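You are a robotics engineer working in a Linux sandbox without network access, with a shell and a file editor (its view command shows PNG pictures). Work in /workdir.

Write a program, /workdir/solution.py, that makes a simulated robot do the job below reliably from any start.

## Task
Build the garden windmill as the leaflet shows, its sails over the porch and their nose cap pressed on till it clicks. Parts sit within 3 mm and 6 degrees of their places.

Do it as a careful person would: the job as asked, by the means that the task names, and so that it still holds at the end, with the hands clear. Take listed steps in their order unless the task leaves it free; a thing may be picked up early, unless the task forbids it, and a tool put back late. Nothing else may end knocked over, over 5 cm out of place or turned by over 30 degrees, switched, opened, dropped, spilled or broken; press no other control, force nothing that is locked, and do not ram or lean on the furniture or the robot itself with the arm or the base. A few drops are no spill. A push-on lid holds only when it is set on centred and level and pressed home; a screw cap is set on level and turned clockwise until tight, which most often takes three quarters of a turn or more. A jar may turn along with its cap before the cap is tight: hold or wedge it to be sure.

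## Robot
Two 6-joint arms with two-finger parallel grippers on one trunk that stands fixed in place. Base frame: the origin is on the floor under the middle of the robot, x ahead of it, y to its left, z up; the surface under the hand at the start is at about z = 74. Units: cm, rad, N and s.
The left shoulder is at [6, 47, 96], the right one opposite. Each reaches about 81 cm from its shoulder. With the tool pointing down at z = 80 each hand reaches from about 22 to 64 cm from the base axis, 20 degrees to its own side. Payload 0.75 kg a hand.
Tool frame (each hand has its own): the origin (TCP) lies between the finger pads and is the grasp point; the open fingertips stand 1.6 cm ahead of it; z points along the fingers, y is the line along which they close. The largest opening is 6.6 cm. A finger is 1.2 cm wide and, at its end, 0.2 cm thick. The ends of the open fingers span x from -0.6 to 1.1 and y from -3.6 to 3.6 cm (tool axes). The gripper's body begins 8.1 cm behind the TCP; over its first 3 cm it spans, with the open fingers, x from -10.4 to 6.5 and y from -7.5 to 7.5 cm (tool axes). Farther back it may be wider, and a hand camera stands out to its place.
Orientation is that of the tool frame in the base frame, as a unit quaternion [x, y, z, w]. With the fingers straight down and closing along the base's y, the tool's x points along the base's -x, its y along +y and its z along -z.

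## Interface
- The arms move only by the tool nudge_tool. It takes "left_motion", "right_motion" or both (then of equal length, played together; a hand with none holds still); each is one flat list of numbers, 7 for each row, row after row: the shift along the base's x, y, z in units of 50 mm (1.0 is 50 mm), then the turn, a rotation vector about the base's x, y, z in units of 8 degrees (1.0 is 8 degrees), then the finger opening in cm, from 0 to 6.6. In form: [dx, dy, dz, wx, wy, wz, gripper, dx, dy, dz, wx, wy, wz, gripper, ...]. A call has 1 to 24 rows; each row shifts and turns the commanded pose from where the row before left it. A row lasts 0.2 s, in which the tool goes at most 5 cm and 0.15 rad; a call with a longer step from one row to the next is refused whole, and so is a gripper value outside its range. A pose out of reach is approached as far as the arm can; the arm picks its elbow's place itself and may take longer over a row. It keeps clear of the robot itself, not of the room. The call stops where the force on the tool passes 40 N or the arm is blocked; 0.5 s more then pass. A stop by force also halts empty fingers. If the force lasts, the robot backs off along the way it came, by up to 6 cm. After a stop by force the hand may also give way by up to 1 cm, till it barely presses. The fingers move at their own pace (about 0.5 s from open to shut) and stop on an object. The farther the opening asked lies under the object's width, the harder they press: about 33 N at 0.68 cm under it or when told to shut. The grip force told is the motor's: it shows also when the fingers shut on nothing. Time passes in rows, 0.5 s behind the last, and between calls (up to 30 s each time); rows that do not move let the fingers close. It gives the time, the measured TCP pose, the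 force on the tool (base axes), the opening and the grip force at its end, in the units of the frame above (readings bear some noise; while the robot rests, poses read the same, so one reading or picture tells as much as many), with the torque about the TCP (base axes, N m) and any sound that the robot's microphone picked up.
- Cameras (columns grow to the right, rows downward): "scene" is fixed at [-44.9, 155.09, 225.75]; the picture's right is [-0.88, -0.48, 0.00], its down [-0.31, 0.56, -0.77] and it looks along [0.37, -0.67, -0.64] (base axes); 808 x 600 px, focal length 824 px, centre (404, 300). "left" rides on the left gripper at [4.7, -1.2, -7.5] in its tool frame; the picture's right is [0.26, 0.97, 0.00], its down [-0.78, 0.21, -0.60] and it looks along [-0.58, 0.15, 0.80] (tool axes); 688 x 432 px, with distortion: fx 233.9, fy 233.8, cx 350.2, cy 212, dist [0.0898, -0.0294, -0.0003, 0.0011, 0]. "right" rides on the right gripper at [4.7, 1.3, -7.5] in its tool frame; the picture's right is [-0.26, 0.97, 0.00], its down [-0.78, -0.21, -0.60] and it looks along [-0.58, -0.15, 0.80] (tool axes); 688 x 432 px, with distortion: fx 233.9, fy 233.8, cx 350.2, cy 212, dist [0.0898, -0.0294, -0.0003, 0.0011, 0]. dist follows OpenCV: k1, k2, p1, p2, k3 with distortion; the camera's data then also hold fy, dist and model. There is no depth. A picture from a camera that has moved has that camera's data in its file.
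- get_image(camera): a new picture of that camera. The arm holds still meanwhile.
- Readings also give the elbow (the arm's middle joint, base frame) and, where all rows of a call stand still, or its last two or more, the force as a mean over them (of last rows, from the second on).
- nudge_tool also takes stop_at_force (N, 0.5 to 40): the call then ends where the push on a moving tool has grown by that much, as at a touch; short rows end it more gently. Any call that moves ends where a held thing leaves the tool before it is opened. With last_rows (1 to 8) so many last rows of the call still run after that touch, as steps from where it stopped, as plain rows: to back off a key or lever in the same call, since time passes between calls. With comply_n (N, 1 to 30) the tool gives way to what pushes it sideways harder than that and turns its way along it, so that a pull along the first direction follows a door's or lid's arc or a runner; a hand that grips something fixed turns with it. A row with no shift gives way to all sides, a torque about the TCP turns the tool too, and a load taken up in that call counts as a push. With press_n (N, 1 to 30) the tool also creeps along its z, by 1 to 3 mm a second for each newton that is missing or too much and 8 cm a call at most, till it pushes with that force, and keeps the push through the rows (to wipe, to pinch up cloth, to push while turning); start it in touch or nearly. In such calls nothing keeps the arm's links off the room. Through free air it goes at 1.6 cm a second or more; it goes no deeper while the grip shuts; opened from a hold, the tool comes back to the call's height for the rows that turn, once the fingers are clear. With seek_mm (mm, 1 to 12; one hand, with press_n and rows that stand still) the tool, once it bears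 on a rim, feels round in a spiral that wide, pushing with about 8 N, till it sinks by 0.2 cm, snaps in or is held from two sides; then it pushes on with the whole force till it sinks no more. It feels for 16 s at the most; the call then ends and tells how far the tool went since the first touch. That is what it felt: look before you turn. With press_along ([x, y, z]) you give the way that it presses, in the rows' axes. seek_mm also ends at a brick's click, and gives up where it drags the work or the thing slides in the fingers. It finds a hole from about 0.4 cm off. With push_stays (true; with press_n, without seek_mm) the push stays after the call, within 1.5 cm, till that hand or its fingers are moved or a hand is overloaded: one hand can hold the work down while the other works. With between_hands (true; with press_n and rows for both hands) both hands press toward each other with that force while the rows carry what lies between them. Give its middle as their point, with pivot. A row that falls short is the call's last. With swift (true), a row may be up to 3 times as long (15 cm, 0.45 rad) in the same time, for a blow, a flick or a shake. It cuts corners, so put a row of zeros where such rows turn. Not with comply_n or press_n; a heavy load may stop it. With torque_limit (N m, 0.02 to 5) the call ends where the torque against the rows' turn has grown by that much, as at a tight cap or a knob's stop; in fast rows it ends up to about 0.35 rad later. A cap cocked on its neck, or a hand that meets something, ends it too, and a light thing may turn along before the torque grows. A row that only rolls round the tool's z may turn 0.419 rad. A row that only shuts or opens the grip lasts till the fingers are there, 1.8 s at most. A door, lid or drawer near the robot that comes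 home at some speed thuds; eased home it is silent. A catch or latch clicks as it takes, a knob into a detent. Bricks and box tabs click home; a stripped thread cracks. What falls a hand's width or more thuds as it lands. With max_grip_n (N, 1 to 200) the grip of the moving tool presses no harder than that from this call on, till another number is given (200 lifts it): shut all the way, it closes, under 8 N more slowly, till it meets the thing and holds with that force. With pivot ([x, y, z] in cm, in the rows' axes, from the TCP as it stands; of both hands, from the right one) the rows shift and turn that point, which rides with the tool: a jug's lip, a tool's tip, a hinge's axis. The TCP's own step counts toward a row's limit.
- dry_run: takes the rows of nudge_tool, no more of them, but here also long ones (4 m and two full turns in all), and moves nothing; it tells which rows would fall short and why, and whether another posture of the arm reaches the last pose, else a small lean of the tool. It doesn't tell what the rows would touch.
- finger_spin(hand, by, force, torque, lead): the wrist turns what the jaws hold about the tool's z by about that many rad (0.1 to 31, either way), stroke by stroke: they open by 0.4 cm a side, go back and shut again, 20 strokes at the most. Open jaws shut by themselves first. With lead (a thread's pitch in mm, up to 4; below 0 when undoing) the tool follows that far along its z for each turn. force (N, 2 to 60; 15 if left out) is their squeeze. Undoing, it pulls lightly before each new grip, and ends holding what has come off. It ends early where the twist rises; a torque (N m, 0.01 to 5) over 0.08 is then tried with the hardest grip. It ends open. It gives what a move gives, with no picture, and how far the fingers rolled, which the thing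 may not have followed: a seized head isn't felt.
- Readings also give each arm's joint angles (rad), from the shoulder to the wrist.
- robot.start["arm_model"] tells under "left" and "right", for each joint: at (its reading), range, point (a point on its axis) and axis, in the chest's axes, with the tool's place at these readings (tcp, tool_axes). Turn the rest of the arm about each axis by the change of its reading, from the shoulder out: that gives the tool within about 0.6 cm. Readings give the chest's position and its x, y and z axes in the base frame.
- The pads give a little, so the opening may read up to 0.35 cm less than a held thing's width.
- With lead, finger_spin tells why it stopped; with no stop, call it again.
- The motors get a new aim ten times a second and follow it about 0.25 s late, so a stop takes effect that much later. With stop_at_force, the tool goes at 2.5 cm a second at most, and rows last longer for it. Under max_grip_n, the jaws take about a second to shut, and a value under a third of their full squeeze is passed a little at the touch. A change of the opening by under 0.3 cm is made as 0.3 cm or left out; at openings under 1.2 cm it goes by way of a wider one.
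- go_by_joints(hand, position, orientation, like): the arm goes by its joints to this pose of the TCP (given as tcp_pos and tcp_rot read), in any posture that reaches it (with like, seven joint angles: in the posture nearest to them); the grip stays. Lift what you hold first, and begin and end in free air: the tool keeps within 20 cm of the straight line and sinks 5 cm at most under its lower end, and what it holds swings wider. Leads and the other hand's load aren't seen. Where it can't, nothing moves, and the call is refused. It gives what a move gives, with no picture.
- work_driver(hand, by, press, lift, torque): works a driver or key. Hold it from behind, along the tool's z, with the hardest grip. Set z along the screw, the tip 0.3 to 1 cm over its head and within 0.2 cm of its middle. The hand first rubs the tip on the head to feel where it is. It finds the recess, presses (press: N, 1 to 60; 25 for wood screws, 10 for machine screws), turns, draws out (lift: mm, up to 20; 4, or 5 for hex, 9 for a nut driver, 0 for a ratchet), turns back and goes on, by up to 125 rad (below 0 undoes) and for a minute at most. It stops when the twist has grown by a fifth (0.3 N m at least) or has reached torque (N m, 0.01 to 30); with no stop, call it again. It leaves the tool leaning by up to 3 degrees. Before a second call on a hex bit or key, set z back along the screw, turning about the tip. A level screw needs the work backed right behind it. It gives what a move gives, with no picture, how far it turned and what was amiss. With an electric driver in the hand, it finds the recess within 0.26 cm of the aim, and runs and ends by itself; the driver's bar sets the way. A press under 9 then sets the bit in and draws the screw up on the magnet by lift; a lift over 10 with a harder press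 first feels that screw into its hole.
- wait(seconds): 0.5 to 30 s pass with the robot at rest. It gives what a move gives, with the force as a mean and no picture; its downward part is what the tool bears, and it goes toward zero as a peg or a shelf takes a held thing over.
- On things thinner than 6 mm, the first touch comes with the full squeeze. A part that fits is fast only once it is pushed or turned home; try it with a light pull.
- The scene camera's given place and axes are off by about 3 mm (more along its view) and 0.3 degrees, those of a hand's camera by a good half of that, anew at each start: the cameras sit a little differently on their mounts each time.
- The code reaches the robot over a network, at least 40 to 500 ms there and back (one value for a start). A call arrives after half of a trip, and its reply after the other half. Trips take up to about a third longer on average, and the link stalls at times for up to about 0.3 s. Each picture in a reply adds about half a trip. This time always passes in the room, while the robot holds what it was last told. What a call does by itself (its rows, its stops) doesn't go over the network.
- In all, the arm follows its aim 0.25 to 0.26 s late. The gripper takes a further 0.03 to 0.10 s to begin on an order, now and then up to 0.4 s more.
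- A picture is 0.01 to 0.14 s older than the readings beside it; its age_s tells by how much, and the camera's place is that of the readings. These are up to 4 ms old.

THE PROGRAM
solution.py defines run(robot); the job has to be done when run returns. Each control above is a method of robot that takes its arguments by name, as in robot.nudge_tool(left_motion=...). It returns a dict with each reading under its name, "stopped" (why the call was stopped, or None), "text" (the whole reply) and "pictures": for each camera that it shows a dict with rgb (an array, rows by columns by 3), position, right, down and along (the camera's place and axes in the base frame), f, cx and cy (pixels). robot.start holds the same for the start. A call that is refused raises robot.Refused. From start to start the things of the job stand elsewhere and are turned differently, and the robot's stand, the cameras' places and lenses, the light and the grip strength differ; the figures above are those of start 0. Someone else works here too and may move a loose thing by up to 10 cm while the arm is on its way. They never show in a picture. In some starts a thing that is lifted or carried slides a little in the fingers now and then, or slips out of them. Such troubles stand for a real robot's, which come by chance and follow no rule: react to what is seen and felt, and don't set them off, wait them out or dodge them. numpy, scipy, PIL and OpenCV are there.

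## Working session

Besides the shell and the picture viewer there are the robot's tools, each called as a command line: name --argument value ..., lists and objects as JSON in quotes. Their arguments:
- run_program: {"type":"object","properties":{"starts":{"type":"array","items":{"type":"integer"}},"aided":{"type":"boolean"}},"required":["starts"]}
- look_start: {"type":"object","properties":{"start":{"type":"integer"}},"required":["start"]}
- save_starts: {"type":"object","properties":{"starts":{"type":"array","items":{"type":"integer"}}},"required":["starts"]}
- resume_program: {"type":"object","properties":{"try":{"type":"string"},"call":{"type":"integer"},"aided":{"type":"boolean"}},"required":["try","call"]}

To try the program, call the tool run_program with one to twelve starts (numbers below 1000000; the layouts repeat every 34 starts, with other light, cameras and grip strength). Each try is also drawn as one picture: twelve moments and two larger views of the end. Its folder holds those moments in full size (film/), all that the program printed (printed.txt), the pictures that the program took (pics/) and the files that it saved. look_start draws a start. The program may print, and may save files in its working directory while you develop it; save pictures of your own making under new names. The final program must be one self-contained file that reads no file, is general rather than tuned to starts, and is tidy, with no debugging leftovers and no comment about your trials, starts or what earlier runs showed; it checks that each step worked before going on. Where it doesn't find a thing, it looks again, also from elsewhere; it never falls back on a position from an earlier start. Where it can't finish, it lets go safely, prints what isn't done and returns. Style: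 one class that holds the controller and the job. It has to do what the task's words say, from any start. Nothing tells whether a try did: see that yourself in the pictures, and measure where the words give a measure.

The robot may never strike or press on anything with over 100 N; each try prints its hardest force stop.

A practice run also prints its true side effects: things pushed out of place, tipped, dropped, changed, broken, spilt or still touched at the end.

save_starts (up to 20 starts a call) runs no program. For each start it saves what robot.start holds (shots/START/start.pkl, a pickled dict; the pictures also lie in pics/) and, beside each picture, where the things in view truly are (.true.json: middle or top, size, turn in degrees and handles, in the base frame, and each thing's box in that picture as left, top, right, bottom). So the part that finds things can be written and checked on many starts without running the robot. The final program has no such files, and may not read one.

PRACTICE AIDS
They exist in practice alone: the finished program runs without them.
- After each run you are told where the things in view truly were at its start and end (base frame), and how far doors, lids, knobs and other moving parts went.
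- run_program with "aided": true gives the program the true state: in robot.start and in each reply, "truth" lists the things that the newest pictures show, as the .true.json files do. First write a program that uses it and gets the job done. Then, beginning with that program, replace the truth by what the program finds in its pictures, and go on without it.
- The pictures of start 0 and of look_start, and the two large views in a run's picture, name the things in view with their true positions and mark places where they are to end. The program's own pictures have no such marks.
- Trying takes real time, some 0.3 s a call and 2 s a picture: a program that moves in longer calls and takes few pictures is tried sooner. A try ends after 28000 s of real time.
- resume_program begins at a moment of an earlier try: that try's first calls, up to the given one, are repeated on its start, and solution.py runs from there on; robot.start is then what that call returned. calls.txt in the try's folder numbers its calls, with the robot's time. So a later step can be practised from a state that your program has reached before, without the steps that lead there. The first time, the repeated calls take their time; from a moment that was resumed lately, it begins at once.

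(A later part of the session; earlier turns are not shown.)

```bash
cd /workdir && cat src/c_arm.py src/d_vision.py
```

```text
# ---------------------------------------------------------------- the arm

SHOULDERS = dict(left=move(6, 47, 96), right=move(6, -47, 96))
JOINT_SIGNS = dict(left=np.array([-1, 1, 1, -1, 1, -1]), right=np.ones(6))
JOINT_AXES = (Z, Y, Y, Z, Y, Z)
LINKS = (move(), move(), move(5.955, 0, 30), move(z=30), move(), move(z=19.97))
JOINT_LOW = np.array([-2.0, -0.9, 0.45, -2.95, 0.28, -2.95])
JOINT_HIGH = np.array([2.0, 1.22, 2.75, 2.95, 2.0, 2.95])
STIFFNESS = np.array([175, 400, 330, 57, 150, 12.7]) * 100
RUN_UP = np.array([4, 8, 10, 10, 10, 10]) / 1000
PARKED = np.array([0.0, -0.45, 1.9, 0.0, 1.2, 0.0])
PLATFORM = solid_set([(box(-25, 17.8, -62, 62, 70, 84.3), "iron")]
                     + [(box(-2, 14, y - 8, y + 8, 83, 101), "iron") for y in (47, -47)], 50)


def joint_frames(joints):
    """The frame behind each joint, from the shoulder; the last is the tool's."""
    frames = [np.eye(4)]
    for j in range(6):
        frames.append(frames[-1] @ LINKS[j] @ spin(JOINT_AXES[j], joints[..., j]))
    return frames[1:]


def solve_joints(pose):
    """Joint angles for tool poses given from the shoulder; out of reach, the arm comes out straight."""
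    x, y, z = np.moveaxis(place_of(pose) - 19.97 * pose[..., :3, Z], -1, 0)
    upper, crook = np.hypot(5.955, 30), np.arctan2(5.955, 30)
    bend = np.arccos(np.clip((x * x + y * y + z * z - upper ** 2 - 900) / (60 * upper), -1, 1))
    waist = np.arctan2(y, x)
    lift = np.arctan2(np.hypot(x, y), z) - np.arctan2(30 * np.sin(bend), upper + 30 * np.cos(bend)) - crook
    wrist = spin(Y, -lift - bend - crook) @ spin(Z, -waist) @ pose
    return np.stack([waist, lift, bend + crook, np.arctan2(wrist[..., Y, Z], wrist[..., X, Z]),
                     np.arccos(np.clip(wrist[..., Z, Z], -1, 1)), np.arctan2(wrist[..., Z, Y], -wrist[..., Z, X])], -1)


def joint_motion(joints, axes):
    """How each joint moves axes that ride with the tool and are given from the shoulder."""
    return np.transpose([adjoint(inv(axes) @ frame)[:, 3 + axis] for frame, axis in zip(joint_frames(joints), JOINT_AXES)])


def tool_steps(track):
    """The shifts and turns of the tool from each posture to the next."""
    poses = joint_frames(track)[-1]
    turns = Rotation.from_matrix(poses[1:, :3, :3] @ np.swapaxes(poses[:-1, :3, :3], 1, 2))
    return np.diff(place_of(poses), axis=0), turns.as_rotvec()


def strides(track, shift, turn):
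    """How many steps of at most this shift and turn it takes from each posture to the next."""
    shifts, turns = tool_steps(track)
    return np.max([length(shifts) / shift, length(turns) / turn, np.abs(np.diff(track, axis=0)).max(1) / turn], axis=0)


def resample(track, marks, wanted):
    return np.transpose([np.interp(wanted, marks, column) for column in np.transpose(track)])


def joint_room(joints):
    """How far the joint nearest to an end of its working range is from it."""
    return np.minimum(joints - JOINT_LOW, JOINT_HIGH - joints).min(-1)


def aims_for(joints, ways, push):
    """The aims that bring the joints there against gravity and friction, the pads bearing with a force and moment.

    Each joint comes the way given; a way of 0 leaves it at rest.
    """
    frames = joint_frames(joints)
    elbow, wrist, pads = place_of(frames[2]), place_of(frames[3]), place_of(frames[5] @ PAD)
    hand = place_of(frames[5] @ move(-1.5, 0, -10.5)) - wrist
    weight = 0.081 * elbow + 0.119 * wrist + 0.074 * hand
    shoulder, roll, pitch = ((np.cross(lever, -UP) * frames[j][..., :3, JOINT_AXES[j]]).sum(-1)
                             for j, lever in ((1, weight), (3, 0.074 * hand), (4, 0.074 * hand)))
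    sag = np.stack(np.broadcast_arrays(0, 3 + 2.95 * shoulder, 6.5, 9 * roll, 6 * pitch, 0), -1)
    play = np.stack(np.broadcast_arrays(3.2, 10.3 + 1.5 * shoulder, 8.5, 4, 4, 4), -1)
    torques = np.stack([((np.cross(pads - place_of(frame), push[:3]) + push[3:]) * frame[..., :3, axis]).sum(-1)
                        for frame, axis in zip(frames, JOINT_AXES)], -1)
    return joints + (ways * play - sag) / 1000 + torques / STIFFNESS


FINGER = np.array([(x, 0.11 * (1.4 - z) + outer * thickness, z) for outer in (0, 1) for x, z, thickness in (
    (-0.1, 1.55, 0.25), (0.92, 1.55, 0.25), (2.3, -5.2, 2.1), (-2.6, -5.2, 2.1))])
KNUCKLE = prism([(1.9, -3.6), (2.8, -4.8), (2.8, -5.5), (2.2, -7.3), (-2.2, -7.3), (-2.7, -5.3)], 0.65, 3.0)
JAW = solid_set([(FINGER + np.sign(FINGER - (0.4, 0, 0)) * (0.08, 0, 0.08), "hole"), (KNUCKLE, "hole")], 50)
FINGER_POINTS = np.vstack([FINGER, solid_set([(FINGER, "iron")], 0.7).points, KNUCKLE,
                           np.linspace(FINGER[4:6].mean(0), FINGER[6:].mean(0), 8)])
HAND_BALLS = np.array(
    [(0, y, -9.9, 2.0) for y in (-5.8, -3, 0, 3, 5.8)] + [(5.0, y, -8.6, 1.7) for y in (-1.2, 1.2)]
    + [(3, 0, -10.5, 2.2), (-4.5, 0, -12.5, 2.6)] + [(-8, y, z, 2.7) for y in (-1, 1) for z in (-10.6, -13)]
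    + [(0, 0, z, 3.6) for z in (-13, -16.5, -20)])
FOREARM_BALLS = np.array([(0, 0, z, 3.6) for z in np.arange(-30, 0, 4.3)])


def jaw_points(points, opening):
    return np.vstack([(points + (0, opening / 2, 0)) * (1, side, 1) for side in (1, -1)])


def hand_balls(opening):
    """Centres and radii of balls that stand for the gripper and a margin round it, in the tool's axes."""
    fingers = jaw_points(FINGER_POINTS, opening)
    return np.vstack([np.c_[fingers, 0.06 * (1.55 - fingers[:, Z])], HAND_BALLS + (0, 0, 0, 0.5)])


def finger_balls(opening):
    """A few balls that enclose the fingers."""
    return np.array([(0, side * (opening / 2 + y), z, radius) for side in (1, -1)
                     for y, z, radius in ((0.2, 0.6, 1.2), (0.8, -2, 2), (1.6, -5.5, 2.9))])


def drawn_back(tools, out, distance):
    """Tool poses moved midway between this direction and their own way back."""
    return shifted(tools, distance * unit(unit(out) - tools[..., :3, Z]))


def fits_in(offsets, blur):
    """The chance that a part goes into its opening when it is this far off."""
    return (0.5 - 0.5 * np.tanh((np.abs(offsets) - 0.07) / blur)).prod(-1)


def load_balls(thing, pose):
    points = np.vstack([thing.bulk.corners, thing.bulk.points])
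    points = np.vstack([points, thing.middle + (points[::3] - thing.middle) * (0.5, 0.5, 1)])
    return np.c_[apply(pose, points), np.zeros(len(points))]


def gaps(centres, radii, obstacles, far=3.0):
    """For each set of balls, how near it comes to a (solids, pose) of the list; at most `far`."""
    gap = np.full(len(centres), far)
    low, high = centres - (radii + far)[:, None], centres + (radii + far)[:, None]
    lowest, highest = low.min(1), high.max(1)
    for solids, pose in obstacles:
        corners = apply(pose, solids.corners)
        sets = np.flatnonzero(((highest > corners.min(0)) & (lowest < corners.max(0))).all(-1))
        rows, balls = np.nonzero(((high[sets] > corners.min(0)) & (low[sets] < corners.max(0))).all(-1))
        if len(rows):
            np.minimum.at(gap, sets[rows], distance_to(solids, apply(inv(pose), centres[sets[rows], balls])) - radii[balls])
    return gap


# ---------------------------------------------------------------- pictures

SIGHTS = np.array([(np.sin(lean) * np.cos(a), np.sin(lean) * np.sin(a), np.cos(lean))
                   for lean, count in ((0, 1), (22 * DEG, 8), (42 * DEG, 12), (60 * DEG, 16))
                   for a in np.arange(count) * 2 * np.pi / count])


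def tones(rgb):
    """Brightness and two colour differences, scaled for finding edges."""
    r, g, b = rgb[..., 0], rgb[..., 1], rgb[..., 2]
    total = r + g + b + 60
    return np.stack([total / 520, 3.5 * (r - g) / total, 1.6 * (r + g - 2 * b) / total], -1)


def plain_tones(rgb):
    """Like tones, but blur mixes these evenly, so that edges stay where they are."""
    return (rgb / np.float32(255)) ** 1.4 @ np.array([(1, 3, 1.5), (1, -3, 1.5), (1, 0, -3)], np.float32)


def project(view, points):
    return points[..., :2] / np.maximum(points[..., 2:], 1e-3) * view.f + view.centre


def rays_of(view, pixels):
    return np.c_[(pixels - view.centre) / view.f, np.ones(len(pixels))]


def on_level(view, pixels, height):
    """Where the rays through these pixels meet a level plane."""
    rays, eye = rays_of(view, pixels) @ view.pose[:3, :3].T, place_of(view.pose)
    return eye + rays * ((height - eye[Z]) / np.minimum(rays[:, Z], -1e-3))[:, None]


def table_outline(views):
    """Half-planes (a, b, c) of the table top: a x + b y + c is below zero on it."""
    grid = np.stack(np.meshgrid(np.arange(10.0, 88), np.arange(-85.0, 85), [TABLE]), -1)[:, :, 0]
    wood, seen = 0, 0.01
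    for view in views:
        pixels = project(view, apply(inv(view.pose), grid))
        wood, seen = wood + lookup(np.sqrt(view.wood) * view.free, pixels), seen + lookup(view.free, pixels)
    top = cv2.morphologyEx((wood / seen > 0.5).astype(np.uint8), cv2.MORPH_OPEN, np.ones((5, 5)))
    patches = cv2.connectedComponents(cv2.morphologyEx(top, cv2.MORPH_CLOSE, np.ones((7, 7))))[1] * top
    return ConvexHull(grid[patches == np.bincount(patches[top > 0]).argmax()][:, :2]).equations


def ahead(points):
    """Whether points lie where the table roughly is."""
    return (points[..., X] > 19) & (points[..., X] < 88) & (np.abs(points[..., Y]) < 68)


def lookup(image, pixels):
    flat = np.clip(pixels, -9, 9999).astype(np.float32).reshape(len(pixels), -1, 2)
    return cv2.remap(image, flat, None, cv2.INTER_LINEAR).reshape(pixels.shape[:-1] + image.shape[2:])


def blank_out(view, mask, corners, margin):
    """Strikes a convex solid, given in the camera's axes, from a mask."""
    front, back = corners[corners[:, Z] >= 0.3], corners[corners[:, Z] < 0.3][:, None]
    if len(front):
        cut = back + (front - back) * ((0.3 - back[..., Z]) / (front[:, Z] - back[..., Z]))[..., None]
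        hull = cv2.convexHull(project(view, np.vstack([front, cut.reshape(-1, 3)])).round().astype(np.int32))
        cv2.fillConvexPoly(mask, hull, 0)
        cv2.polylines(mask, [hull], True, 0, 2 * margin + 1)


def camera_pose(picture):
    pose = move(*picture["position"])
    pose[:3, :3] = Rotation.from_matrix(np.array([picture[k] for k in ("right", "down", "along")]).T).as_matrix()
    return pose


def develop(picture):
    """A picture without lens distortion, with its tones and its light as judged by the table top."""
    f, centre = picture["f"], np.array([picture["cx"], picture["cy"]])
    lens, ideal = (np.array([[f, 0, centre[0]], [0, fy, centre[1]], [0, 0, 1]]) for fy in (picture.get("fy", f), f))
    inner = np.pad(np.ones(np.subtract(picture["rgb"].shape[:2], 8), np.uint8), 4)
    rgb, free = (cv2.undistort(image, lens, np.array(picture.get("dist", np.zeros(5))), None, ideal)
                 for image in (np.asarray(picture["rgb"], np.uint8), inner))
    view = Bag(rgb=rgb, f=f, centre=centre, pose=camera_pose(picture), free=free * inner, light=np.ones(3),
               tone=tones(cv2.GaussianBlur(rgb.astype(np.float32), (0, 0), 0.6)),
               plain=cv2.GaussianBlur(plain_tones(rgb), (0, 0), 0.6))
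    pixels = np.argwhere(free[::8, ::8])[:, ::-1] * 8
    wood = rgb[pixels[:, 1], pixels[:, 0]].astype(float)
    wood = wood[ahead(on_level(view, pixels, TABLE)) & (wood[:, 0] > 90) & (wood[:, 1] > 1.1 * wood[:, 2])]
    if len(wood) > 30:
        view.light = np.percentile(wood, 55, axis=0) / PAINTS["table"]
    view.wood = likeness(view, view.tone, np.array(PAINTS["table"]), np.float32(1))
    return view


def cast(bodies, rays):
    """Depth, paint, normal and body number where each ray first meets a (solids, pose) of the list."""
    hit = Bag(depth=np.full(len(rays), np.inf), paint=np.zeros((len(rays), 3)) + PAINTS["table"],
              normal=np.zeros((len(rays), 3)), body=np.full(len(rays), -1))
    for number, (solids, pose) in enumerate(bodies):
        eye, along = place_of(inv(pose)), rays @ pose[:3, :3] + 1e-12
        a, b = (solids.low - eye) / along, (solids.high - eye) / along
        near = np.flatnonzero(np.minimum(a, b).max(1).clip(0) < np.minimum(np.maximum(a, b).min(1), hit.depth))
        if not len(near):
            continue
        slope = solids.planes[:, :3] @ along[near].T + 1e-12
        reach = -(solids.planes[:, :3] @ eye + solids.planes[:, 3])[:, None] / slope
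        entries = np.where(slope < 0, reach, -np.inf)
        entry = np.maximum.reduceat(entries, solids.first)
        leave = np.minimum.reduceat(np.where(slope > 0, reach, np.inf), solids.first)
        entry[(entry >= leave) | (entry <= 0)] = np.inf
        solid, depth = entry.argmin(0), entry.min(0)
        face = ((entries == depth) & (solids.owner[:, None] == solid)).argmax(0)
        first = depth < hit.depth[near]
        near = near[first]
        hit.depth[near], hit.paint[near], hit.body[near] = depth[first], solids.paints[solid[first]], number
        hit.normal[near] = solids.planes[face[first], :3] @ pose[:3, :3].T
    return hit


def shaded(hit, up):
    """The colours of a cast under light from above, and how much each surface faces that light."""
    facing = np.where(hit.body < 0, 1, np.clip(hit.normal @ up, -0.2, 1))
    lit = np.maximum(facing, facing * (2 - facing))
    return hit.paint * (SIDE_LIGHT + (1 - SIDE_LIGHT) * lit[:, None]), facing


def likeness(view, seen, colours, facing):
    """From 0 to 1: how well the tones seen agree with these colours in the picture's light."""
    due = tones(np.minimum(colours * view.light, 255)).astype(np.float32)
    slack = (0.32 - 0.14 * facing).astype(np.float32)
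    miss = (np.log((seen[..., 0] + 1e-3) / due[..., 0]) / slack) ** 2
    miss += ((seen[..., 1] - due[..., 1]) / (0.06 + 0.25 * np.abs(due[..., 1] - 0.24))) ** 2
    miss += ((seen[..., 2] - due[..., 2]) / (0.07 + 0.15 * np.abs(due[..., 2] - 0.47))) ** 2
    return 1 / (1 + 0.25 * miss) ** 2


def templates(thing, rest):
    """For each line of sight, points on and around a thing that rests so.

    A row holds the point, the thing's colour there or next to it, how much that surface faces the light,
    whether the point is on the thing, and whether it bears the key paint.
    """
    key = rest.round(2).tobytes()
    if key not in thing.templates:
        corners, rows, random = apply(rest, thing.corners), [], np.random.default_rng(0)
        middle = (corners.min(0) + corners.max(0)) / 2
        for sight in SIGHTS:
            eye = move(*(middle + (30 + thing.radius) * sight)) @ spin(Z, np.arctan2(sight[Y], sight[X]))
            eye = eye @ spin(Y, np.arccos(sight[Z]) + np.pi)
            flat = project(Bag(f=1, centre=0), apply(inv(eye), corners))
            step = np.sqrt(np.ptp(flat, axis=0).prod()) / 36
            halo = round(0.012 / step) + 1
            grid = np.stack(np.meshgrid(*(np.arange(low - 2 * halo * step, high + 2 * halo * step, step)
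                                          for low, high in zip(flat.min(0), flat.max(0))), [1.0]), -1)
            hit = cast([(thing, inv(eye) @ rest)], grid.reshape(-1, 3))
            away, nearest = distance_transform_edt(hit.body.reshape(grid.shape[:2]) < 0, return_indices=True)
            away, nearest = away.ravel(), np.ravel_multi_index(nearest, away.shape).ravel()
            used = np.flatnonzero((away == 0) | ((away > halo) & (away <= 2 * halo)))
            colours, facing = shaded(hit, eye[Z, :3])
            _, group, sizes = np.unique(hit.paint[used] @ (1, 1e3, 1e6) + 0.5 * (facing[used] > 0.5),
                                        return_inverse=True, return_counts=True)
            share = np.cumsum(sizes[np.sort(group)] ** -0.5)
            order = np.lexsort((random.random(len(used)), group))
            drawn = used[order[np.searchsorted(share, (np.arange(120) + 0.5) / 120 * share[-1])]]
            source = nearest[drawn]
            rows.append(np.c_[apply(eye, grid.reshape(-1, 3)[drawn] * hit.depth[source, None]), colours[source],
                              facing[source], away[drawn] == 0, (hit.paint[drawn] == PAINTS[thing.key]).all(1)])
        thing.templates[key] = np.array(rows, np.float32)
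    return thing.templates[key]


def match(view, template, spots, stride=1):
    """How much a picture speaks for a thing at each (x, y, yaw); what it doesn't show counts nothing."""
    poses = inv(view.pose) @ standing(spots)
    toward_eye = -np.einsum("nij,ni->nj", poses[:, :3, :3], place_of(poses)) - template[0, :, :3].mean(0)
    rows = template[(toward_eye @ SIGHTS.T).argmax(1), ::stride]
    pixels = project(view, apply(poses.astype(np.float32), rows[..., :3]))
    like = likeness(view, lookup(view.tone, pixels), rows[..., 3:6], rows[..., 6])
    ground = lookup(view.ground, pixels)
    vote = 0.6 * (like - ground - 0.02) / (like + ground + 0.02) + 0.4 * (like - ground)
    return (np.where(rows[..., 7] > 0, vote, -np.maximum(vote, 0)) * lookup(view.unclaimed, pixels)).mean(1)


def search(views, thing, rest, random, allowed, keep=4):
    """The likeliest poses of a thing on the table by its colours, each with the pictures that show it best."""
    template = templates(thing, rest)
    marks = template[template[..., 8] > 0]
    typical = marks[marks[:, 6].argsort()[[len(marks) // 3, len(marks) * 5 // 6]]]
    seeds, scores = [np.zeros((0, 3))], [np.zeros(0)]
    for view in views:
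        like = np.maximum(*(likeness(view, view.tone[::2, ::2], mark[3:6], mark[6]) for mark in typical))
        like = (like - view.ground[::2, ::2]) * view.unclaimed[::2, ::2]
        pixels = np.argwhere(like > 0.1)[:, ::-1] * 2
        pixels = pixels[allowed(on_level(view, pixels, TABLE))]
        if not len(pixels):
            continue
        _, cell, crowd = np.unique(pixels // 24 @ (1, 99), return_inverse=True, return_counts=True)
        chance = like[pixels[:, 1] // 2, pixels[:, 0] // 2].astype(float) ** 2 / np.sqrt(crowd[cell])
        count = min(8 * len(pixels), 800 + 3000 // len(views))
        pixels = pixels[random.choice(len(pixels), count, p=chance / chance.sum())]
        mark, yaw = marks[random.integers(len(marks), size=count), None, :3], random.uniform(-np.pi, np.pi, count)
        places = on_level(view, pixels, TABLE + mark[:, 0, Z]) - apply(spin(Z, yaw), mark)[:, 0]
        seeds.append(np.c_[places[:, :2], yaw])
        scores.append(match(view, template, seeds[-1], 3))
    seeds, found = np.vstack(seeds)[np.argsort(-np.concatenate(scores))], []
    spread = np.array([0.5 + 0.15 * thing.radius, 0.5 + 0.15 * thing.radius, 0.12 + 1 / thing.radius])
    while len(seeds) and len(found) < keep:
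        near = length(seeds[:, :2] - seeds[0, :2]) < 2 + 0.6 * thing.radius
        spots, seeds = seeds[near][:6], seeds[~near]
        pose = standing(spots[0])
        shown = np.array([lookup(view.unclaimed, project(view, apply(inv(view.pose) @ pose, template[0, :, :3]))).mean()
                          for view in views])
        nearest = np.argsort(-shown / [length(place_of(view.pose) - place_of(pose)) for view in views])[:3]
        for scale in (1, 0.8, 0.6, 0.4, 0.3, 0.2, 0.12, 0.07):
            tries = np.repeat(spots[:max(1, round(6 * scale))], 20, axis=0)
            tries[1:] += random.normal(size=tries[1:].shape) * spread * scale
            tries = np.vstack([tries, spots[0] + np.outer(np.arange(1, 8), (0, 0, np.pi / 4))])
            score = sum(match(views[k], template, tries) for k in nearest) / (shown[nearest].sum() + 0.3)
            spots = tries[np.argsort(-score)]
        found.append(Bag(score=score.max(), pose=standing(spots[0]) @ rest,
                         views=[views[k] for k in nearest if shown[k] > 0.25]))
    return found


def visible_edges(view, bodies):
    """The edges of the first body that should show, with the change of tone due across each."""
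    thing, pose = bodies[0]
    points, tangents = apply(pose, thing.points), thing.tangents @ pose[:3, :3].T
    flat = points[:, :2] / np.maximum(points[:, 2:], 1e-3)
    along = tangents[:, :2] - flat * tangents[:, 2:]
    span = length(along) * 0.16 * view.f / np.maximum(points[:, Z], 1e-3)
    span *= (points[:, Z] > 2) & (lookup(view.free, project(view, points)) > 0)
    pitch = max(2.5, span.sum() / 900)
    used = np.flatnonzero(np.diff(np.cumsum(span) // pitch, prepend=0))
    used = used[cast(bodies, np.c_[flat[used], np.ones(len(used))]).depth > 0.998 * points[used, Z] - 0.03]
    points, flat, along = points[used], flat[used], unit(along[used])
    normals = np.c_[-along[:, 1], along[:, 0]]
    beside = np.vstack([flat + pixels / view.f * normals for pixels in (-1.5, -0.05, 0.05, 1.5)])
    hit = cast(bodies, np.c_[beside, np.ones(len(beside))])
    due = np.split(tones(np.minimum(shaded(hit, view.pose[Z, :3])[0] * view.light, 270)), 4)
    paint, normal, body = (np.split(values, 4) for values in (hit.paint, hit.normal, hit.body))
    step = (due[3] + due[2] - due[1] - due[0]) / 2
    smooth = (paint[1] == paint[2]).all(1) & ((normal[1] * normal[2]).sum(1) > 0.85)
    shows = (((due[3] - due[0]) * (due[2] - due[1])).sum(1) > 0.005) & ~smooth
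    points, normals = points[shows], normals[shows]
    slope = np.c_[normals, -(normals * flat[shows]).sum(1)] * view.f / points[:, 2:] @ pose[:3, :3]
    return Bag(pixels=project(view, points), normals=normals, step=step[shows], level=(due[1] + due[2])[shows, 0] / 2,
               outer=np.minimum(body[1], body[2])[shows] < 0, points=apply(inv(pose), points),
               shadowed=np.interp(length(points), (13, 20), (0.7, 0.2)), motion=np.c_[slope, np.cross(apply(inv(pose), points), slope)])


def changes_across(image, edges, reach):
    """The pixels at each half step across each edge, and how much the image changes there."""
    line = edges.pixels[:, None] + np.arange(-reach - 1, reach + 1.1, 0.5)[:, None] * edges.normals[:, None]
    along = edges.normals[:, None, ::-1] * (1, -1)
    profile = sum(lookup(image, line + side * along) for side in (-0.7, 0.7)) / 2
    return line[:, 2:-2], profile[:, 4:] - profile[:, :-4]


def edge_strength(view, edges, reach):
    """From 0 to 1 at each half pixel across each edge: how much the picture shows that edge there."""
    line, change = changes_across(view.tone, edges, reach)
    change[..., 0] *= np.clip(edges.level[:, None] / (lookup(view.tone, line)[..., 0] + 1e-3), 1, 2)
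    size, hue = length(change), edges.step[:, None, 1:]
    agreement = np.clip((change * unit(edges.step)[:, None]).sum(-1) / (size + 1e-6), 0, 1) ** 2
    by_hue = np.clip(((change[..., 1:] * hue).sum(-1) + 0.01) / (0.4 * np.square(hue).sum(-1) + 0.01), 0, 1)
    size *= np.maximum(np.maximum(agreement, by_hue * edges.shadowed[:, None]), 0.15 * edges.outer[:, None])
    size *= lookup(view.free, line)
    return size ** 2 / (size ** 2 + (0.04 + 0.18 * length(edges.step))[:, None] ** 2)


def rough_fit(view, edges, spread, random):
    """The twist, drawn from this covariance, that lays most edges on edges of the picture."""
    root = np.linalg.cholesky(spread + 1e-12 * np.eye(6))
    motion = edges.motion @ root
    scatter = np.percentile(length(motion), 80)
    reach = int(min(3.5 * scatter + 2, 36))
    some = slice(None, None, len(motion) // 130 + 1)
    strength = edge_strength(view, Bag(**{key: value[some] for key, value in vars(edges).items()}), reach)
    best, scale, rows = np.zeros((1, 6)), 1.3, np.arange(len(strength))
    while scale * scatter > 0.4:
        blurred = cv2.GaussianBlur(strength, (0, 1), max(0.6 * scale * scatter, 0.5))
        tries = np.vstack([best, best[random.integers(len(best), size=400)] + scale * random.normal(size=(400, 6))])
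        columns = np.clip(np.rint(2 * (tries @ motion[some].T + reach)), 0, 4 * reach).astype(int)
        score = blurred[rows, columns].mean(1) * np.exp(-0.006 * np.square(tries).sum(1))
        best, scale = tries[np.argsort(-score)[:6]], 0.6 * scale
    return root @ best[0]


def fine_fit(view, edges, spread, drift):
    """Robust least squares on the edges near by, for a body that has gone `drift` from its prior.

    Gives the further twist, what the picture alone tells of it, and the share of edges found.
    The seventh unknown is how far bright surfaces bleed over dark ones.
    """
    strength, size = edge_strength(view, edges, 3), length(changes_across(view.plain, edges, 3)[1])
    a, b, c = size[:, :-2], size[:, 1:-1], size[:, 2:]
    peak = (b > a) & (b >= c)
    offsets = np.arange(-2.5, 2.6, 0.5) + 0.25 * (c - a) / np.maximum(2 * b - a - c, 1e-6) * peak
    motion = np.c_[edges.motion, np.tanh(2 * edges.step[:, 0])]
    prior = np.zeros((7, 7))
    prior[:6, :6], prior[6, 6] = inv(spread + 1e-10 * np.eye(6)), 1 / 0.15 ** 2
    step, rows = np.zeros(7), np.arange(len(motion))
    for width in (2.0, 1.4, 1.0, 0.8, 0.8):
        weights = peak * strength[:, 1:-1] / (1 + ((offsets - (motion @ step)[:, None]) / width) ** 2) ** 2
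        chosen = weights.argmax(1)
        weighted = motion.T * weights[rows, chosen] * 1.5
        information, pull = weighted @ motion, weighted @ offsets[rows, chosen]
        step = np.linalg.solve(information + prior, pull - prior[:, :6] @ drift)
    seen, due = weights.max(1), np.minimum(np.square(edges.step).sum(1) / 0.05, 1)
    share = information[:6, 6] / (information[6, 6] + prior[6, 6])
    return Bag(step=step[:6], information=information[:6, :6] - np.outer(share, information[6, :6]),
               pull=pull[:6] - share * pull[6], weights=seen, quality=seen.sum() / np.maximum(seen, due).sum(),
               pixels=edges.pixels + offsets[rows, chosen, None] * edges.normals)


def fit_body(view, bodies, spread, random):
    """Fits the first body to the picture; None if too little of it shows."""
    (thing, pose), drift = bodies[0], np.zeros(6)
    edges = visible_edges(view, bodies)
    for turn in range(5):
        if len(edges.pixels) < 10:
            return None
        if turn == 0 and np.einsum("ij,jk,ik->i", edges.motion, spread, edges.motion).mean() > 1:
            step = rough_fit(view, edges, spread, random)
        else:
            fit = fine_fit(view, edges, spread, drift)
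            step = fit.step
            if turn == 4 or np.abs(edges.motion @ step).max() < 1.2:
                fit.pull, fit.step, fit.edges = fit.pull + fit.information @ drift, drift + step, edges
                return fit
        drift = drift + step
        edges = visible_edges(view, [(thing, pose @ twist(drift))] + bodies[1:])


def support(fit):
    """How much of a picture's edges a fit accounts for; an edge claimed twice counts once."""
    crowd = np.exp(-np.square(fit.pixels[:, None] - fit.pixels).sum(-1) / 8) @ fit.weights
    return (fit.weights ** 2 / (crowd + 1e-6)).sum()


def mismatches(view, scenes, region):
    """How badly each of several scenes, drawn over a part of the picture, agrees with it."""
    outside = np.ones_like(view.free)
    blank_out(view, outside, region, 3)
    x, y, width, height = cv2.boundingRect((view.free > outside).astype(np.uint8))
    if width * height < 30:
        return np.zeros(len(scenes))
    stride = int(np.sqrt(width * height) / 110) + 1
    window = np.s_[y:y + height:stride, x:x + width:stride]
    used, seen = (view.free > outside)[window], view.tone[window]
    rays, misses = rays_of(view, np.mgrid[window][::-1].reshape(2, -1).T), []
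    for bodies in scenes:
        colours = shaded(cast(bodies, rays), view.pose[Z, :3])[0].reshape(seen.shape) * view.light
        miss = np.square(seen - tones(cv2.GaussianBlur(np.minimum(colours, 255), (0, 0), 1.0 / stride))).sum(-1)
        misses.append(stride ** 2 * (miss / (miss + 0.3))[used].sum())
    return np.array(misses)
```

```bash
cd /workdir && cat src/e_belief.py
```

```text
# ---------------------------------------------------------------- the job

def seat_on(base, pose, rim, lead=np.eye(4), yields=False, play=(0.025, 0.025, 0.015, 0.002, 0.002, 0.012)):
    """A part's place on another.

    The part comes in against the z of `lead`, which are axes on it, and may first touch `rim` short of its place.
    A base that yields tips under a light push. `play` is how loosely the part sits.
    """
    return Bag(on=base, pose=pose, rim=rim, lead=lead, yields=yields, play=play)


def spot_at(pose):
    return seat_on(None, pose, 0.1, play=(0.3, 0.3, 0.02, 0.002, 0.002, 0.05))


STOREYS = ["large", "medium", "small"]
SAILS = ["cream", "red"]
FIXTURES = ["rack", "block", "leaflet"]
FITTINGS = ["porch", "finial"] + RAILINGS
STEPS = ["porch", "deck"] + RAILINGS + STOREYS + ["floor", "shaft", "roof", "cream", "red", "nose", "finial"]
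SEATS = dict(
    porch=seat_on("foot", move(0, -5.775, 1.42), 0.5, play=(0.05, 0.05, 0.015, 0.002, 0.002, 0.025)),
    deck=seat_on("foot", move(z=5.8), 1.4), large=seat_on("deck", move(z=1.8), 1.4),
    medium=seat_on("large", move(z=4.4), 1.4), small=seat_on("medium", move(z=4.2), 1.4),
    floor=seat_on("small", move(z=4.0), 1.4),
    shaft=seat_on("floor", move(0, 2.85, 2.6) @ spin(X, np.pi / 2), 0.8, move(0, -0.8, 3.5) @ spin(X, -np.pi / 2),
                  play=(0.05, 0.05, 0.02, 0.006, 0.01, 0.015)),
    roof=seat_on("floor", move(z=1.8), 1.6, play=(0.06, 0.06, 0.02, 0.003, 0.003, 0.012)),
    cream=seat_on("shaft", move(z=7.6), 3.3, yields=True, play=(0.03, 0.03, 0.08, 0.03, 0.03, 0.03)),
    red=seat_on("shaft", upright(0, 0, 8.8, np.pi / 2), 2.1, yields=True, play=(0.03, 0.03, 0.08, 0.03, 0.03, 0.04)),
    finial=seat_on("roof", move(0, -0.1, 3.0), 1.1, play=(0.05, 0.05, 0.03, 0.03, 0.03, 0.03)),
    nose=seat_on("shaft", move(z=10.0), 0.9, yields=True, play=(0.03, 0.03, 0.05, 0.02, 0.02, 0.02)),
    **{name: seat_on("deck", spin(Z, k * np.pi / 4) @ move(0, -7.7, 0.8), 0.77, yields=True,
                     play=(0.025, 0.025, 0.015, 0.02, 0.002, 0.008)) for k, name in enumerate(RAILINGS)})
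HOLDERS = dict(
    shaft=seat_on("block", move(z=0.6), 2.6, play=(0.05, 0.05, 0.02, 0.01, 0.01, 0.02)),
    finial=seat_on("block", move(0, -5.5, 0.9), 1.1, play=(0.05, 0.05, 0.03, 0.03, 0.03, 0.03)),
    **{name: seat_on("rack", place, 0.7, play=(0.05, 0.03, 0.02, 0.01, 0.005, 0.01))
       for name, place in zip(RAILINGS, RACK_PLACES)})
LOOKALIKES = dict(foot=4, deck=2, porch=2, floor=2, roof=2, large=2, medium=2, small=2)
SEARCH_ORDER = ["red", "leaflet", "deck", "rack", "cream", "floor", *STOREYS, "roof", "block", "porch", "finial", "nose"]
OUTLOOKS = ((30, 13, -15, -5), (40, 13, -15, 4), (50, 14, -18, 17), (52, 38, -15, 15), (42, 42, -15, 3), (30, 42, -15, -5))
YARD = solid_set([(lathe(12, (21, 0), (21, 9)), "slab")], 50)
SCRAPE = np.array([1, 1, 8])
DRAG = 8.0
PATIENCE = 8
DETOUR = 2.0
STAND_OFF = 3.5
LIFT = 3.5
SLIP = (0.3, 0.03, 0.3, 0.03, 0.15, 0.02)
NUDGE = (0.5, 0.5, 0.02, 0.002, 0.002, 0.12)
JOLT = (0.4, 0.4, 0.3, 0.08, 0.08, 0.1)

ARM_DOUBTS = dict(base=(0.35, 0.35, 0.35, 0.007, 0.007, 0.007), offsets=(0.015, 0.015, 0.015, 0.045, 0.04, 0.045),
                  mount=(0.17, 0.17, 0.35, 0.003, 0.003, 0.003), sway=(0.025, 0.025, 0.025, 0.002, 0.002, 0.002))
ON_TABLE = (1.5, 1.5, 0.02, 0.002, 0.002, 0.2)


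class Windmill:
    """The controller and the job."""

    def __init__(self, robot):
        self.robot = robot
        self.random = np.random.default_rng(0)
        self.parts, self.arms, self.outline = {}, {}, None
        self.unsure, self.failures, self.sited, self.snapped = [], [], False, False
        names = [(hand, kind) for hand in HANDS for kind in ARM_DOUBTS] + ["foot"] + STEPS + FIXTURES
        self.slots = {name: slice(6 * k, 6 * k + 6) for k, name in enumerate(names)}
        self.doubt = np.zeros((6 * len(names), 6 * len(names)))
        for hand in HANDS:
            joints = np.delete(robot.start["arm_model"][hand]["at"], 2) * JOINT_SIGNS[hand]
            mount = inv(SHOULDERS[hand] @ joint_frames(joints)[-1]) @ camera_pose(robot.start["pictures"][hand])
            self.arms[hand] = Bag(base=SHOULDERS[hand], offsets=np.zeros(6), mount=mount, sway=np.eye(4),
                                  told_mount=mount, joints=joints, aim=joints, in_step=False, parked=False,
                                  opening=WIDEST, width=WIDEST, load=None, grip=None, origin=None, push=np.zeros(6))
        self.doubt_arms()

    # ------------------------------------------------------------ what is believed to be where

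    def doubt_arms(self):
        for hand in HANDS:
            for kind, spread in ARM_DOUBTS.items():
                self.tie((hand, kind), np.diag(np.square(spread)))

    def tie(self, name, noise, source=None):
        """Makes the error of a state that of `source`, a linear map of all errors, plus noise."""
        slot = self.slots[name]
        source = np.zeros((6, len(self.doubt))) if source is None else source
        shared = source @ self.doubt
        self.doubt[slot], self.doubt[:, slot] = shared, shared.T
        self.doubt[slot, slot] = shared @ source.T + noise

    def loosen(self, name, spread, axes=np.eye(4)):
        """Allows that a part, with what rests on it, has moved by about this much, in axes given from its own."""
        root = np.zeros((len(self.doubt), 6))
        for other in self.pile(name):
            root[self.slots[other]] = adjoint(inv(self.pose_of(other)) @ self.pose_of(name) @ axes) * spread
        self.doubt += root @ root.T

    def pile(self, name):
        """A part and all that rests on it."""
        return [name] + [top for other, part in self.parts.items() if part.on == name for top in self.pile(other)]

    def pass_to(self, name, hand):
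        """Takes a part to ride with this hand from now on, or with none."""
        part, pose, motion = self.parts[name], self.pose_of(name), self.part_motion(name)
        self.arms[hand or part.hand].load = hand and name
        if hand:
            pose, motion = inv(self.camera(hand)) @ pose, motion - self.hand_motion(hand, pose)
            part.on = part.seat = None
        part.pose, part.hand = pose, hand
        self.tie(name, 0, motion)

    def enter(self, name, pose, spread, on=None, axes=np.eye(4)):
        """Takes a part to be at this pose, resting on another part or else on the table."""
        source = adjoint(inv(pose) @ self.pose_of(on)) @ self.part_motion(on) if on else None
        self.parts[name] = Bag(model=MODELS[name], pose=pose, hand=None, on=on, seat=None)
        self.tie(name, 0, source)
        self.loosen(name, spread, axes)

    def set_down(self, name, pose, spread):
        """Takes a part to rest at about this pose, on the table or on or against a pair of sails that lies there."""
        corners = apply(pose, MODELS[name].corners)
        sole = corners[corners[:, Z] < corners[:, Z].min() + 0.05]
        on, level, heights = None, 0, np.array([0.39, 0.6, 1.2])
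        for sails in self.parts.keys() & SAILS if name in ("finial", "nose") else ():
            probes = np.r_[sole.mean(0)[:2], TABLE - 0.1] + np.outer(heights, UP)
            away = distance_to(MODELS[sails].bulk, apply(inv(self.pose_of(sails)), probes))
            if away.min() < 1.5:
                on, level = sails, max(level, *heights * (away < 0.05))
        self.enter(name, shifted(pose, (TABLE + level - sole[:, Z].min()) * UP),
                   (spread, spread, 0.2 if on else 0.02, 0.002, 0.002, 0.08), axes=inv(pose) @ move(*sole.mean(0)))
        self.parts[name].on = on

    def chain(self, name):
        """A part and those that bear it, as far as they sit in seats."""
        return [name] + self.chain(self.parts[name].on) if name and self.parts[name].seat else []

    def seat(self, name, seat, spread=None):
        """Takes a part to sit in a seat, as loosely as that lets it."""
        self.enter(name, self.seat_pose(seat), spread or seat.play, seat.on, seat.lead)
        self.parts[name].seat = seat if seat.on else None

    def mounted(self, name):
        return name in self.parts and self.parts[name].seat is SEATS.get(name, False)

    def settle(self):
        """Takes the parts of the mill to have sunk back into their seats after a touch."""
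        for name in self.pile("foot")[1:]:
            if self.parts[name].seat:
                self.seat(name, self.parts[name].seat)

    def seat_pose(self, seat):
        return self.pose_of(seat.on) @ seat.pose if seat.on else seat.pose

    def entry(self, seat):
        """Axes at the end of a part's way into a seat; z points back along that way."""
        return self.seat_pose(seat) @ seat.lead

    def off_seat(self, name, seat):
        """The twist by which a part lies off a seat, in the axes of its entry."""
        return untwist(inv(self.entry(seat)) @ self.pose_of(name) @ seat.lead)

    def entered(self, name, seat):
        """Whether a part is at least part of the way into a seat."""
        off = self.off_seat(name, seat)
        return length(off[:2]) < 0.5 and length(off[3:]) < 0.2 and -0.5 < off[Z] < seat.rim + 0.4

    def upset_of(self, name):
        """The part at the bottom of those that bear this one, and how it may have been disturbed."""
        base = self.chain(name)[-1]
        level = inv(self.pose_of(base)) @ move(*place_of(self.pose_of(base)))
        return {base: (JOLT if self.parts[base].on else NUDGE, level)}

    def set_joints(self, hand, joints):
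        """Notes a new posture; the part of the arm's error that depends on posture fades with the change."""
        arm, slot = self.arms[hand], self.slots[hand, "sway"]
        kept = np.exp(-length(joints - arm.joints) / 0.6)
        arm.joints, arm.sway = joints, twist(kept * untwist(arm.sway))
        self.tie((hand, "sway"), (1 - kept ** 2) * np.diag(np.square(ARM_DOUBTS["sway"])),
                 kept * np.eye(len(self.doubt))[slot])

    def tool(self, hand, joints=None):
        arm = self.arms[hand]
        return arm.base @ joint_frames((arm.joints if joints is None else joints) + arm.offsets)[-1] @ arm.sway

    def camera(self, hand, joints=None):
        return self.tool(hand, joints) @ self.arms[hand].mount

    def joints_for(self, hand, tool):
        arm = self.arms[hand]
        return solve_joints(inv(arm.base) @ tool @ inv(arm.sway)) - arm.offsets

    def pose_of(self, name):
        """A part's pose in the base frame; that of a held part is kept from the hand's camera."""
        part = self.parts[name]
        return self.camera(part.hand) @ part.pose if part.hand else part.pose

    def hand_motion(self, hand, pose):
        """How all errors move a pose that rides with the hand's camera, in that pose's axes."""
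        arm, motion, into = self.arms[hand], np.zeros((6, len(self.doubt))), inv(pose)
        for kind, axes in (("base", arm.base), ("sway", self.tool(hand)), ("mount", self.camera(hand))):
            motion[:, self.slots[hand, kind]] = adjoint(into @ axes)
        motion[:, self.slots[hand, "offsets"]] = joint_motion(arm.joints + arm.offsets, inv(arm.base) @ pose)
        return motion

    def part_motion(self, name):
        """How all errors move a part, in its own axes."""
        hand = self.parts[name].hand
        motion = self.hand_motion(hand, self.pose_of(name)) if hand else np.zeros((6, len(self.doubt)))
        motion[:, self.slots[name]] = np.eye(6)
        return motion

    def correct(self, motion, information, pull):
        """The Kalman update for evidence about the twist that `motion` maps the errors to."""
        shared = self.doubt @ motion.T
        gain = shared @ inv(np.eye(len(motion)) + information @ motion @ shared)
        self.doubt -= gain @ information @ shared.T
        self.doubt = (self.doubt + self.doubt.T) / 2
        steps = (gain @ pull).reshape(-1, 6)
        for name, step, change in zip(self.slots, steps, twist(steps)):
            if name in self.parts:
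                self.parts[name].pose = self.parts[name].pose @ change
            elif isinstance(name, tuple):
                arm, kind = vars(self.arms[name[0]]), name[1]
                arm[kind] = arm[kind] + step if kind == "offsets" else arm[kind] @ change

    # ------------------------------------------------------------ seeing

    def snap(self, hand):
        """A new picture from a hand's camera, with the fingers masked."""
        arm = self.arms[hand]
        view = develop(self.robot.get_image(camera=hand)["pictures"][hand])
        self.set_joints(hand, solve_joints(inv(SHOULDERS[hand]) @ view.pose @ inv(arm.told_mount)))
        view.hand, view.joints, view.pose, view.whole = hand, arm.joints, self.camera(hand), view.free.copy()
        view.jaws, arm.view = self.jaws(view.pose), view
        for corners in (FINGER, KNUCKLE):
            for jaw in np.split(jaw_points(corners, arm.width), 2):
                blank_out(view, view.free, apply(inv(arm.mount), jaw), 5)
        return view

    def jaws(self, camera):
        """All four fingers as bodies, in a camera's axes."""
        return [(JAW, inv(camera) @ self.tool(hand) @ np.diag([1, side, 1, 1]) @ move(y=arm.width / 2))
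                for hand, arm in self.arms.items() for side in (1, -1)]

    def recall(self, view):
        """Puts the belief about an arm into the posture in which it took this picture."""
        self.set_joints(view.hand, view.joints)
        view.pose = self.camera(view.hand)

    def scene(self, view, thing, pose, but=None):
        """A thing at this pose and, behind it in the list, the parts that may overlap it in the picture."""
        into = inv(view.pose)
        bodies = [(thing, into @ pose)]
        bodies += [(part.model, into @ self.pose_of(name)) for name, part in self.parts.items() if name != but]
        bodies += view.jaws
        boxes = [project(view, apply(at, solids.corners)) for solids, at in bodies]
        return [body for body, corners in zip(bodies, boxes)
                if (corners.min(0) <= boxes[0].max(0)).all() and (corners.max(0) >= boxes[0].min(0)).all()]

    def scene_of(self, view, name):
        return self.scene(view, MODELS[name], self.pose_of(name), name)

    def observe(self, view, name, guess=None, upset=None):
        """Fits a part to a picture and, if it is found there, learns from it. Gives the fit or None.

        An upset is a spread and axes by which the part may have moved; it counts if the picture clearly says so.
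        """
        view.pose, pose = self.camera(view.hand), self.pose_of(name)
        if self.parts[name].hand == view.hand:
            view = Bag(**{**vars(view), "free": view.whole})
        motion = self.part_motion(name) - self.hand_motion(view.hand, pose)
        noise = self.fit_noise(view, self.parts[name].model, pose)
        spread, bodies = motion @ self.doubt @ motion.T + noise, self.scene_of(view, name)
        if guess is None:
            fit = fit_body(view, bodies, spread, self.random)
        else:
            fit = fit_body(view, [(self.parts[name].model, guess)], 100 * noise, self.random)
            fit.pull += fit.information @ untwist(inv(pose) @ view.pose @ guess)
        moved, first = 0, fit
        for scale in (0.3, 1, 1) if upset else ():
            root = adjoint(upset[1]) * upset[0] * scale
            other = fit_body(view, bodies, spread + root @ root.T, self.random)
            if other and other.quality > 0.32 and (not fit or support(other) > 1.25 * support(fit) + 2):
                fit, moved = other, scale
        if moved:
            self.trace("upset", name, moved, fit.step, support(fit), first and support(first))
            self.loosen(name, np.multiply(upset[0], moved), upset[1])
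        if fit:
            fit.found = fit.quality > 0.25
            if fit.found:
                damping = inv(np.eye(6) + fit.information @ noise)
                self.correct(motion, damping @ fit.information, damping @ fit.pull)
        return fit

    def look(self, hand, **upsets):
        """Takes a picture and learns from every part in it, the largest first and those that may have moved last."""
        view, ranks = self.snap(hand), {}
        for name, part in self.parts.items():
            points = apply(inv(view.pose) @ self.pose_of(name), part.model.bulk.points)
            pixels = project(view, points)
            pixels = pixels[lookup(view.whole if part.hand else view.free, pixels) > 0]
            if len(pixels) > 2 and name != "leaflet" and length(points).min() < 45:
                ranks[name] = bool(upsets.keys() & self.chain(name)), name not in upsets, -length(np.ptp(pixels, axis=0))
        view.fits = {name: self.observe(view, name, upset=upsets.get(name)) for name in sorted(ranks, key=ranks.get)}
        view.found = [name for name, fit in view.fits.items() if fit and fit.found]
        return view

    def pin(self, motion, off, spread):
        """Learns that a twist, believed to be `off`, is in fact nil within this spread."""
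        information = np.diag(np.power(spread, -2.0))
        self.correct(motion, information, -information @ off)

    @staticmethod
    def fit_noise(view, thing, pose):
        """The error that a fit keeps however many edges it has, from blur and flaws of the model."""
        sight = place_of(inv(pose) @ view.pose) - thing.middle
        across = 0.004 + 0.1 * length(sight) / view.f
        noise = np.diag(np.repeat([across ** 2, (0.001 + 0.7 * across / thing.radius) ** 2], 3))
        noise[:3, :3] += np.outer(sight, sight) * (0.7 * across / thing.radius) ** 2
        return adjoint(move(*thing.middle)) @ noise @ adjoint(move(*thing.middle)).T

    def mark_claimed(self, views, under=()):
        """Marks what known parts account for; those named as `under` count as ground to stand on."""
        for view in views:
            view.pose, view.unclaimed, view.ground = self.camera(view.hand, view.joints), view.free.copy(), view.wood.copy()
            for name, part in self.parts.items():
                mask = np.ones_like(view.free) if name in under else view.unclaimed
                for corners, _ in part.model.bulk.shapes:
                    blank_out(view, mask, apply(inv(view.pose) @ self.pose_of(name), corners), 1)
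                for paint in np.unique(part.model.paints, axis=0) if name in under else ():
                    like = likeness(view, view.tone[mask == 0], paint, np.float32(1))
                    view.ground[mask == 0] = np.maximum(view.ground[mask == 0], like)

    def on_table(self, points, margin=0.5):
        if self.outline is None:
            return ahead(points)
        return (points[..., :2] @ self.outline[:, :2].T + self.outline[:, 2]).max(-1) < -margin

    def locate(self, views, thing, allowed, rests=(np.eye(4),), slack=1.5):
        """The best place for a thing by colours and edges, or None if there is no good one."""
        best = None
        for rest in rests:
            for found in search(views, thing, rest, self.random, allowed):
                root = adjoint(inv(rest)) * (0.3, 0.3, 0.15, 0.01, 0.01, 0.02 + 0.2 / thing.radius) * slack
                likely = found.score > -0.1 and self.on_table(apply(found.pose, [thing.middle]), 1.5).all()
                fits = [fit_body(view, self.scene(view, thing, found.pose), root @ root.T, self.random)
                        for view in found.views if likely or thing is MODELS["leaflet"]]
                found.fits, found.rest = [fit for fit in fits if fit], rest
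                if found.fits:
                    counts = np.array([len(fit.weights) for fit in found.fits])
                    found.quality = counts @ [fit.quality for fit in found.fits] / (20 + counts.sum())
                    found.merit = found.quality + 0.5 * found.score
                    self.trace("cand", thing.key, place_of(found.pose)[:2], yaw_of(found.pose) / DEG, found.score, found.quality, rest[Z, Z])
                    if found.merit > (best.merit if best else 0.1):
                        best = found
        if best:
            step = max(best.fits, key=lambda fit: fit.quality * fit.weights.sum()).step
            best.pose = standing(stance_of(best.pose @ twist(step) @ inv(best.rest))) @ best.rest
        return best

    def learn_from(self, views, names):
        for view in views:
            self.recall(view)
            for name in names:
                self.observe(view, name)

    def face_right_way(self, views, name, turns):
        """Turns the belief about a nearly symmetric part the way the colours say; gives how clearly they do."""
        ways, misses = spin(Z, np.arange(turns) * 2 * np.pi / (turns * self.parts[name].model.turns)), 0
        for view in views:
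            view.pose = self.camera(view.hand, view.joints)
            (thing, pose), *others = self.scene_of(view, name)
            misses += mismatches(view, [[(thing, pose @ way)] + others for way in ways], apply(pose, thing.corners))
        self.relabel(name, ways[misses.argmin()])
        return np.diff(np.sort(misses))[0]

    def relabel(self, name, turn):
        """Gives a part new axes, as where a turn leaves it the same."""
        self.parts[name].pose = self.parts[name].pose @ turn
        self.tie(name, 0, adjoint(inv(turn)) @ np.eye(len(self.doubt))[self.slots[name]])

    def anchor_cameras(self, views):
        """Finds the foot with each hand's camera, which sets the arms' geometry roughly right."""
        self.mark_claimed(views)
        sightings = []
        for hand in HANDS:
            finds = [self.locate([view], MODELS["foot"], ahead, slack=3) for view in views if view.hand == hand]
            found = max(filter(None, finds), key=lambda found: found.merit * len(found.fits[0].weights) ** 0.3)
            sightings.append((found.views[0], inv(found.views[0].pose) @ found.pose))
        pose = sightings[0][0].pose @ sightings[0][1]
        for _ in range(2):
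            self.doubt_arms()
            self.enter("foot", standing(stance_of(pose)), np.multiply(ON_TABLE, (4, 4, 1, 1, 1, 1)))
            for view, seen in sightings:
                self.recall(view)
                quarters = round((yaw_of(pose) - yaw_of(view.pose @ seen)) / (np.pi / 2))
                self.observe(view, "foot", seen @ spin(Z, quarters * np.pi / 2))
            self.learn_from(views, ["foot"])
            pose = self.pose_of("foot")
        self.mark_claimed(views)
        self.outline = table_outline(views)

    def discover(self, views, name, allowed):
        """Looks for a thing in the pictures and enters it anew, with whatever sits on it."""
        seats = {other: seat for other, seat in HOLDERS.items() if seat.on == name and other != "finial"}
        known = dict(self.parts)
        if name in known:
            seats = {other: known[other].seat for other in self.pile(name)[1:] if self.chain(other)[-1] == name}
        self.parts = {other: part for other, part in known.items() if other not in (name, *seats)}
        self.mark_claimed(views, under=SAILS if name in ("finial", "nose") else ())
        found = self.locate(views, laden(name, seats), allowed, [np.eye(4), *TOPPLED.get(name, [])],
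                            6 if name == "leaflet" else 1.5)
        self.parts = known
        if found:
            self.set_down(name, found.pose, 3 if name == "leaflet" else 0.3)
            if name in LOOKALIKES and not seats:
                self.face_right_way(found.views, name, LOOKALIKES[name])
            for other, seat in seats.items():
                self.seat(other, seat)
            self.learn_from(found.views, [name, *seats])
        return found

    def trace(self, *what):
        pass
```

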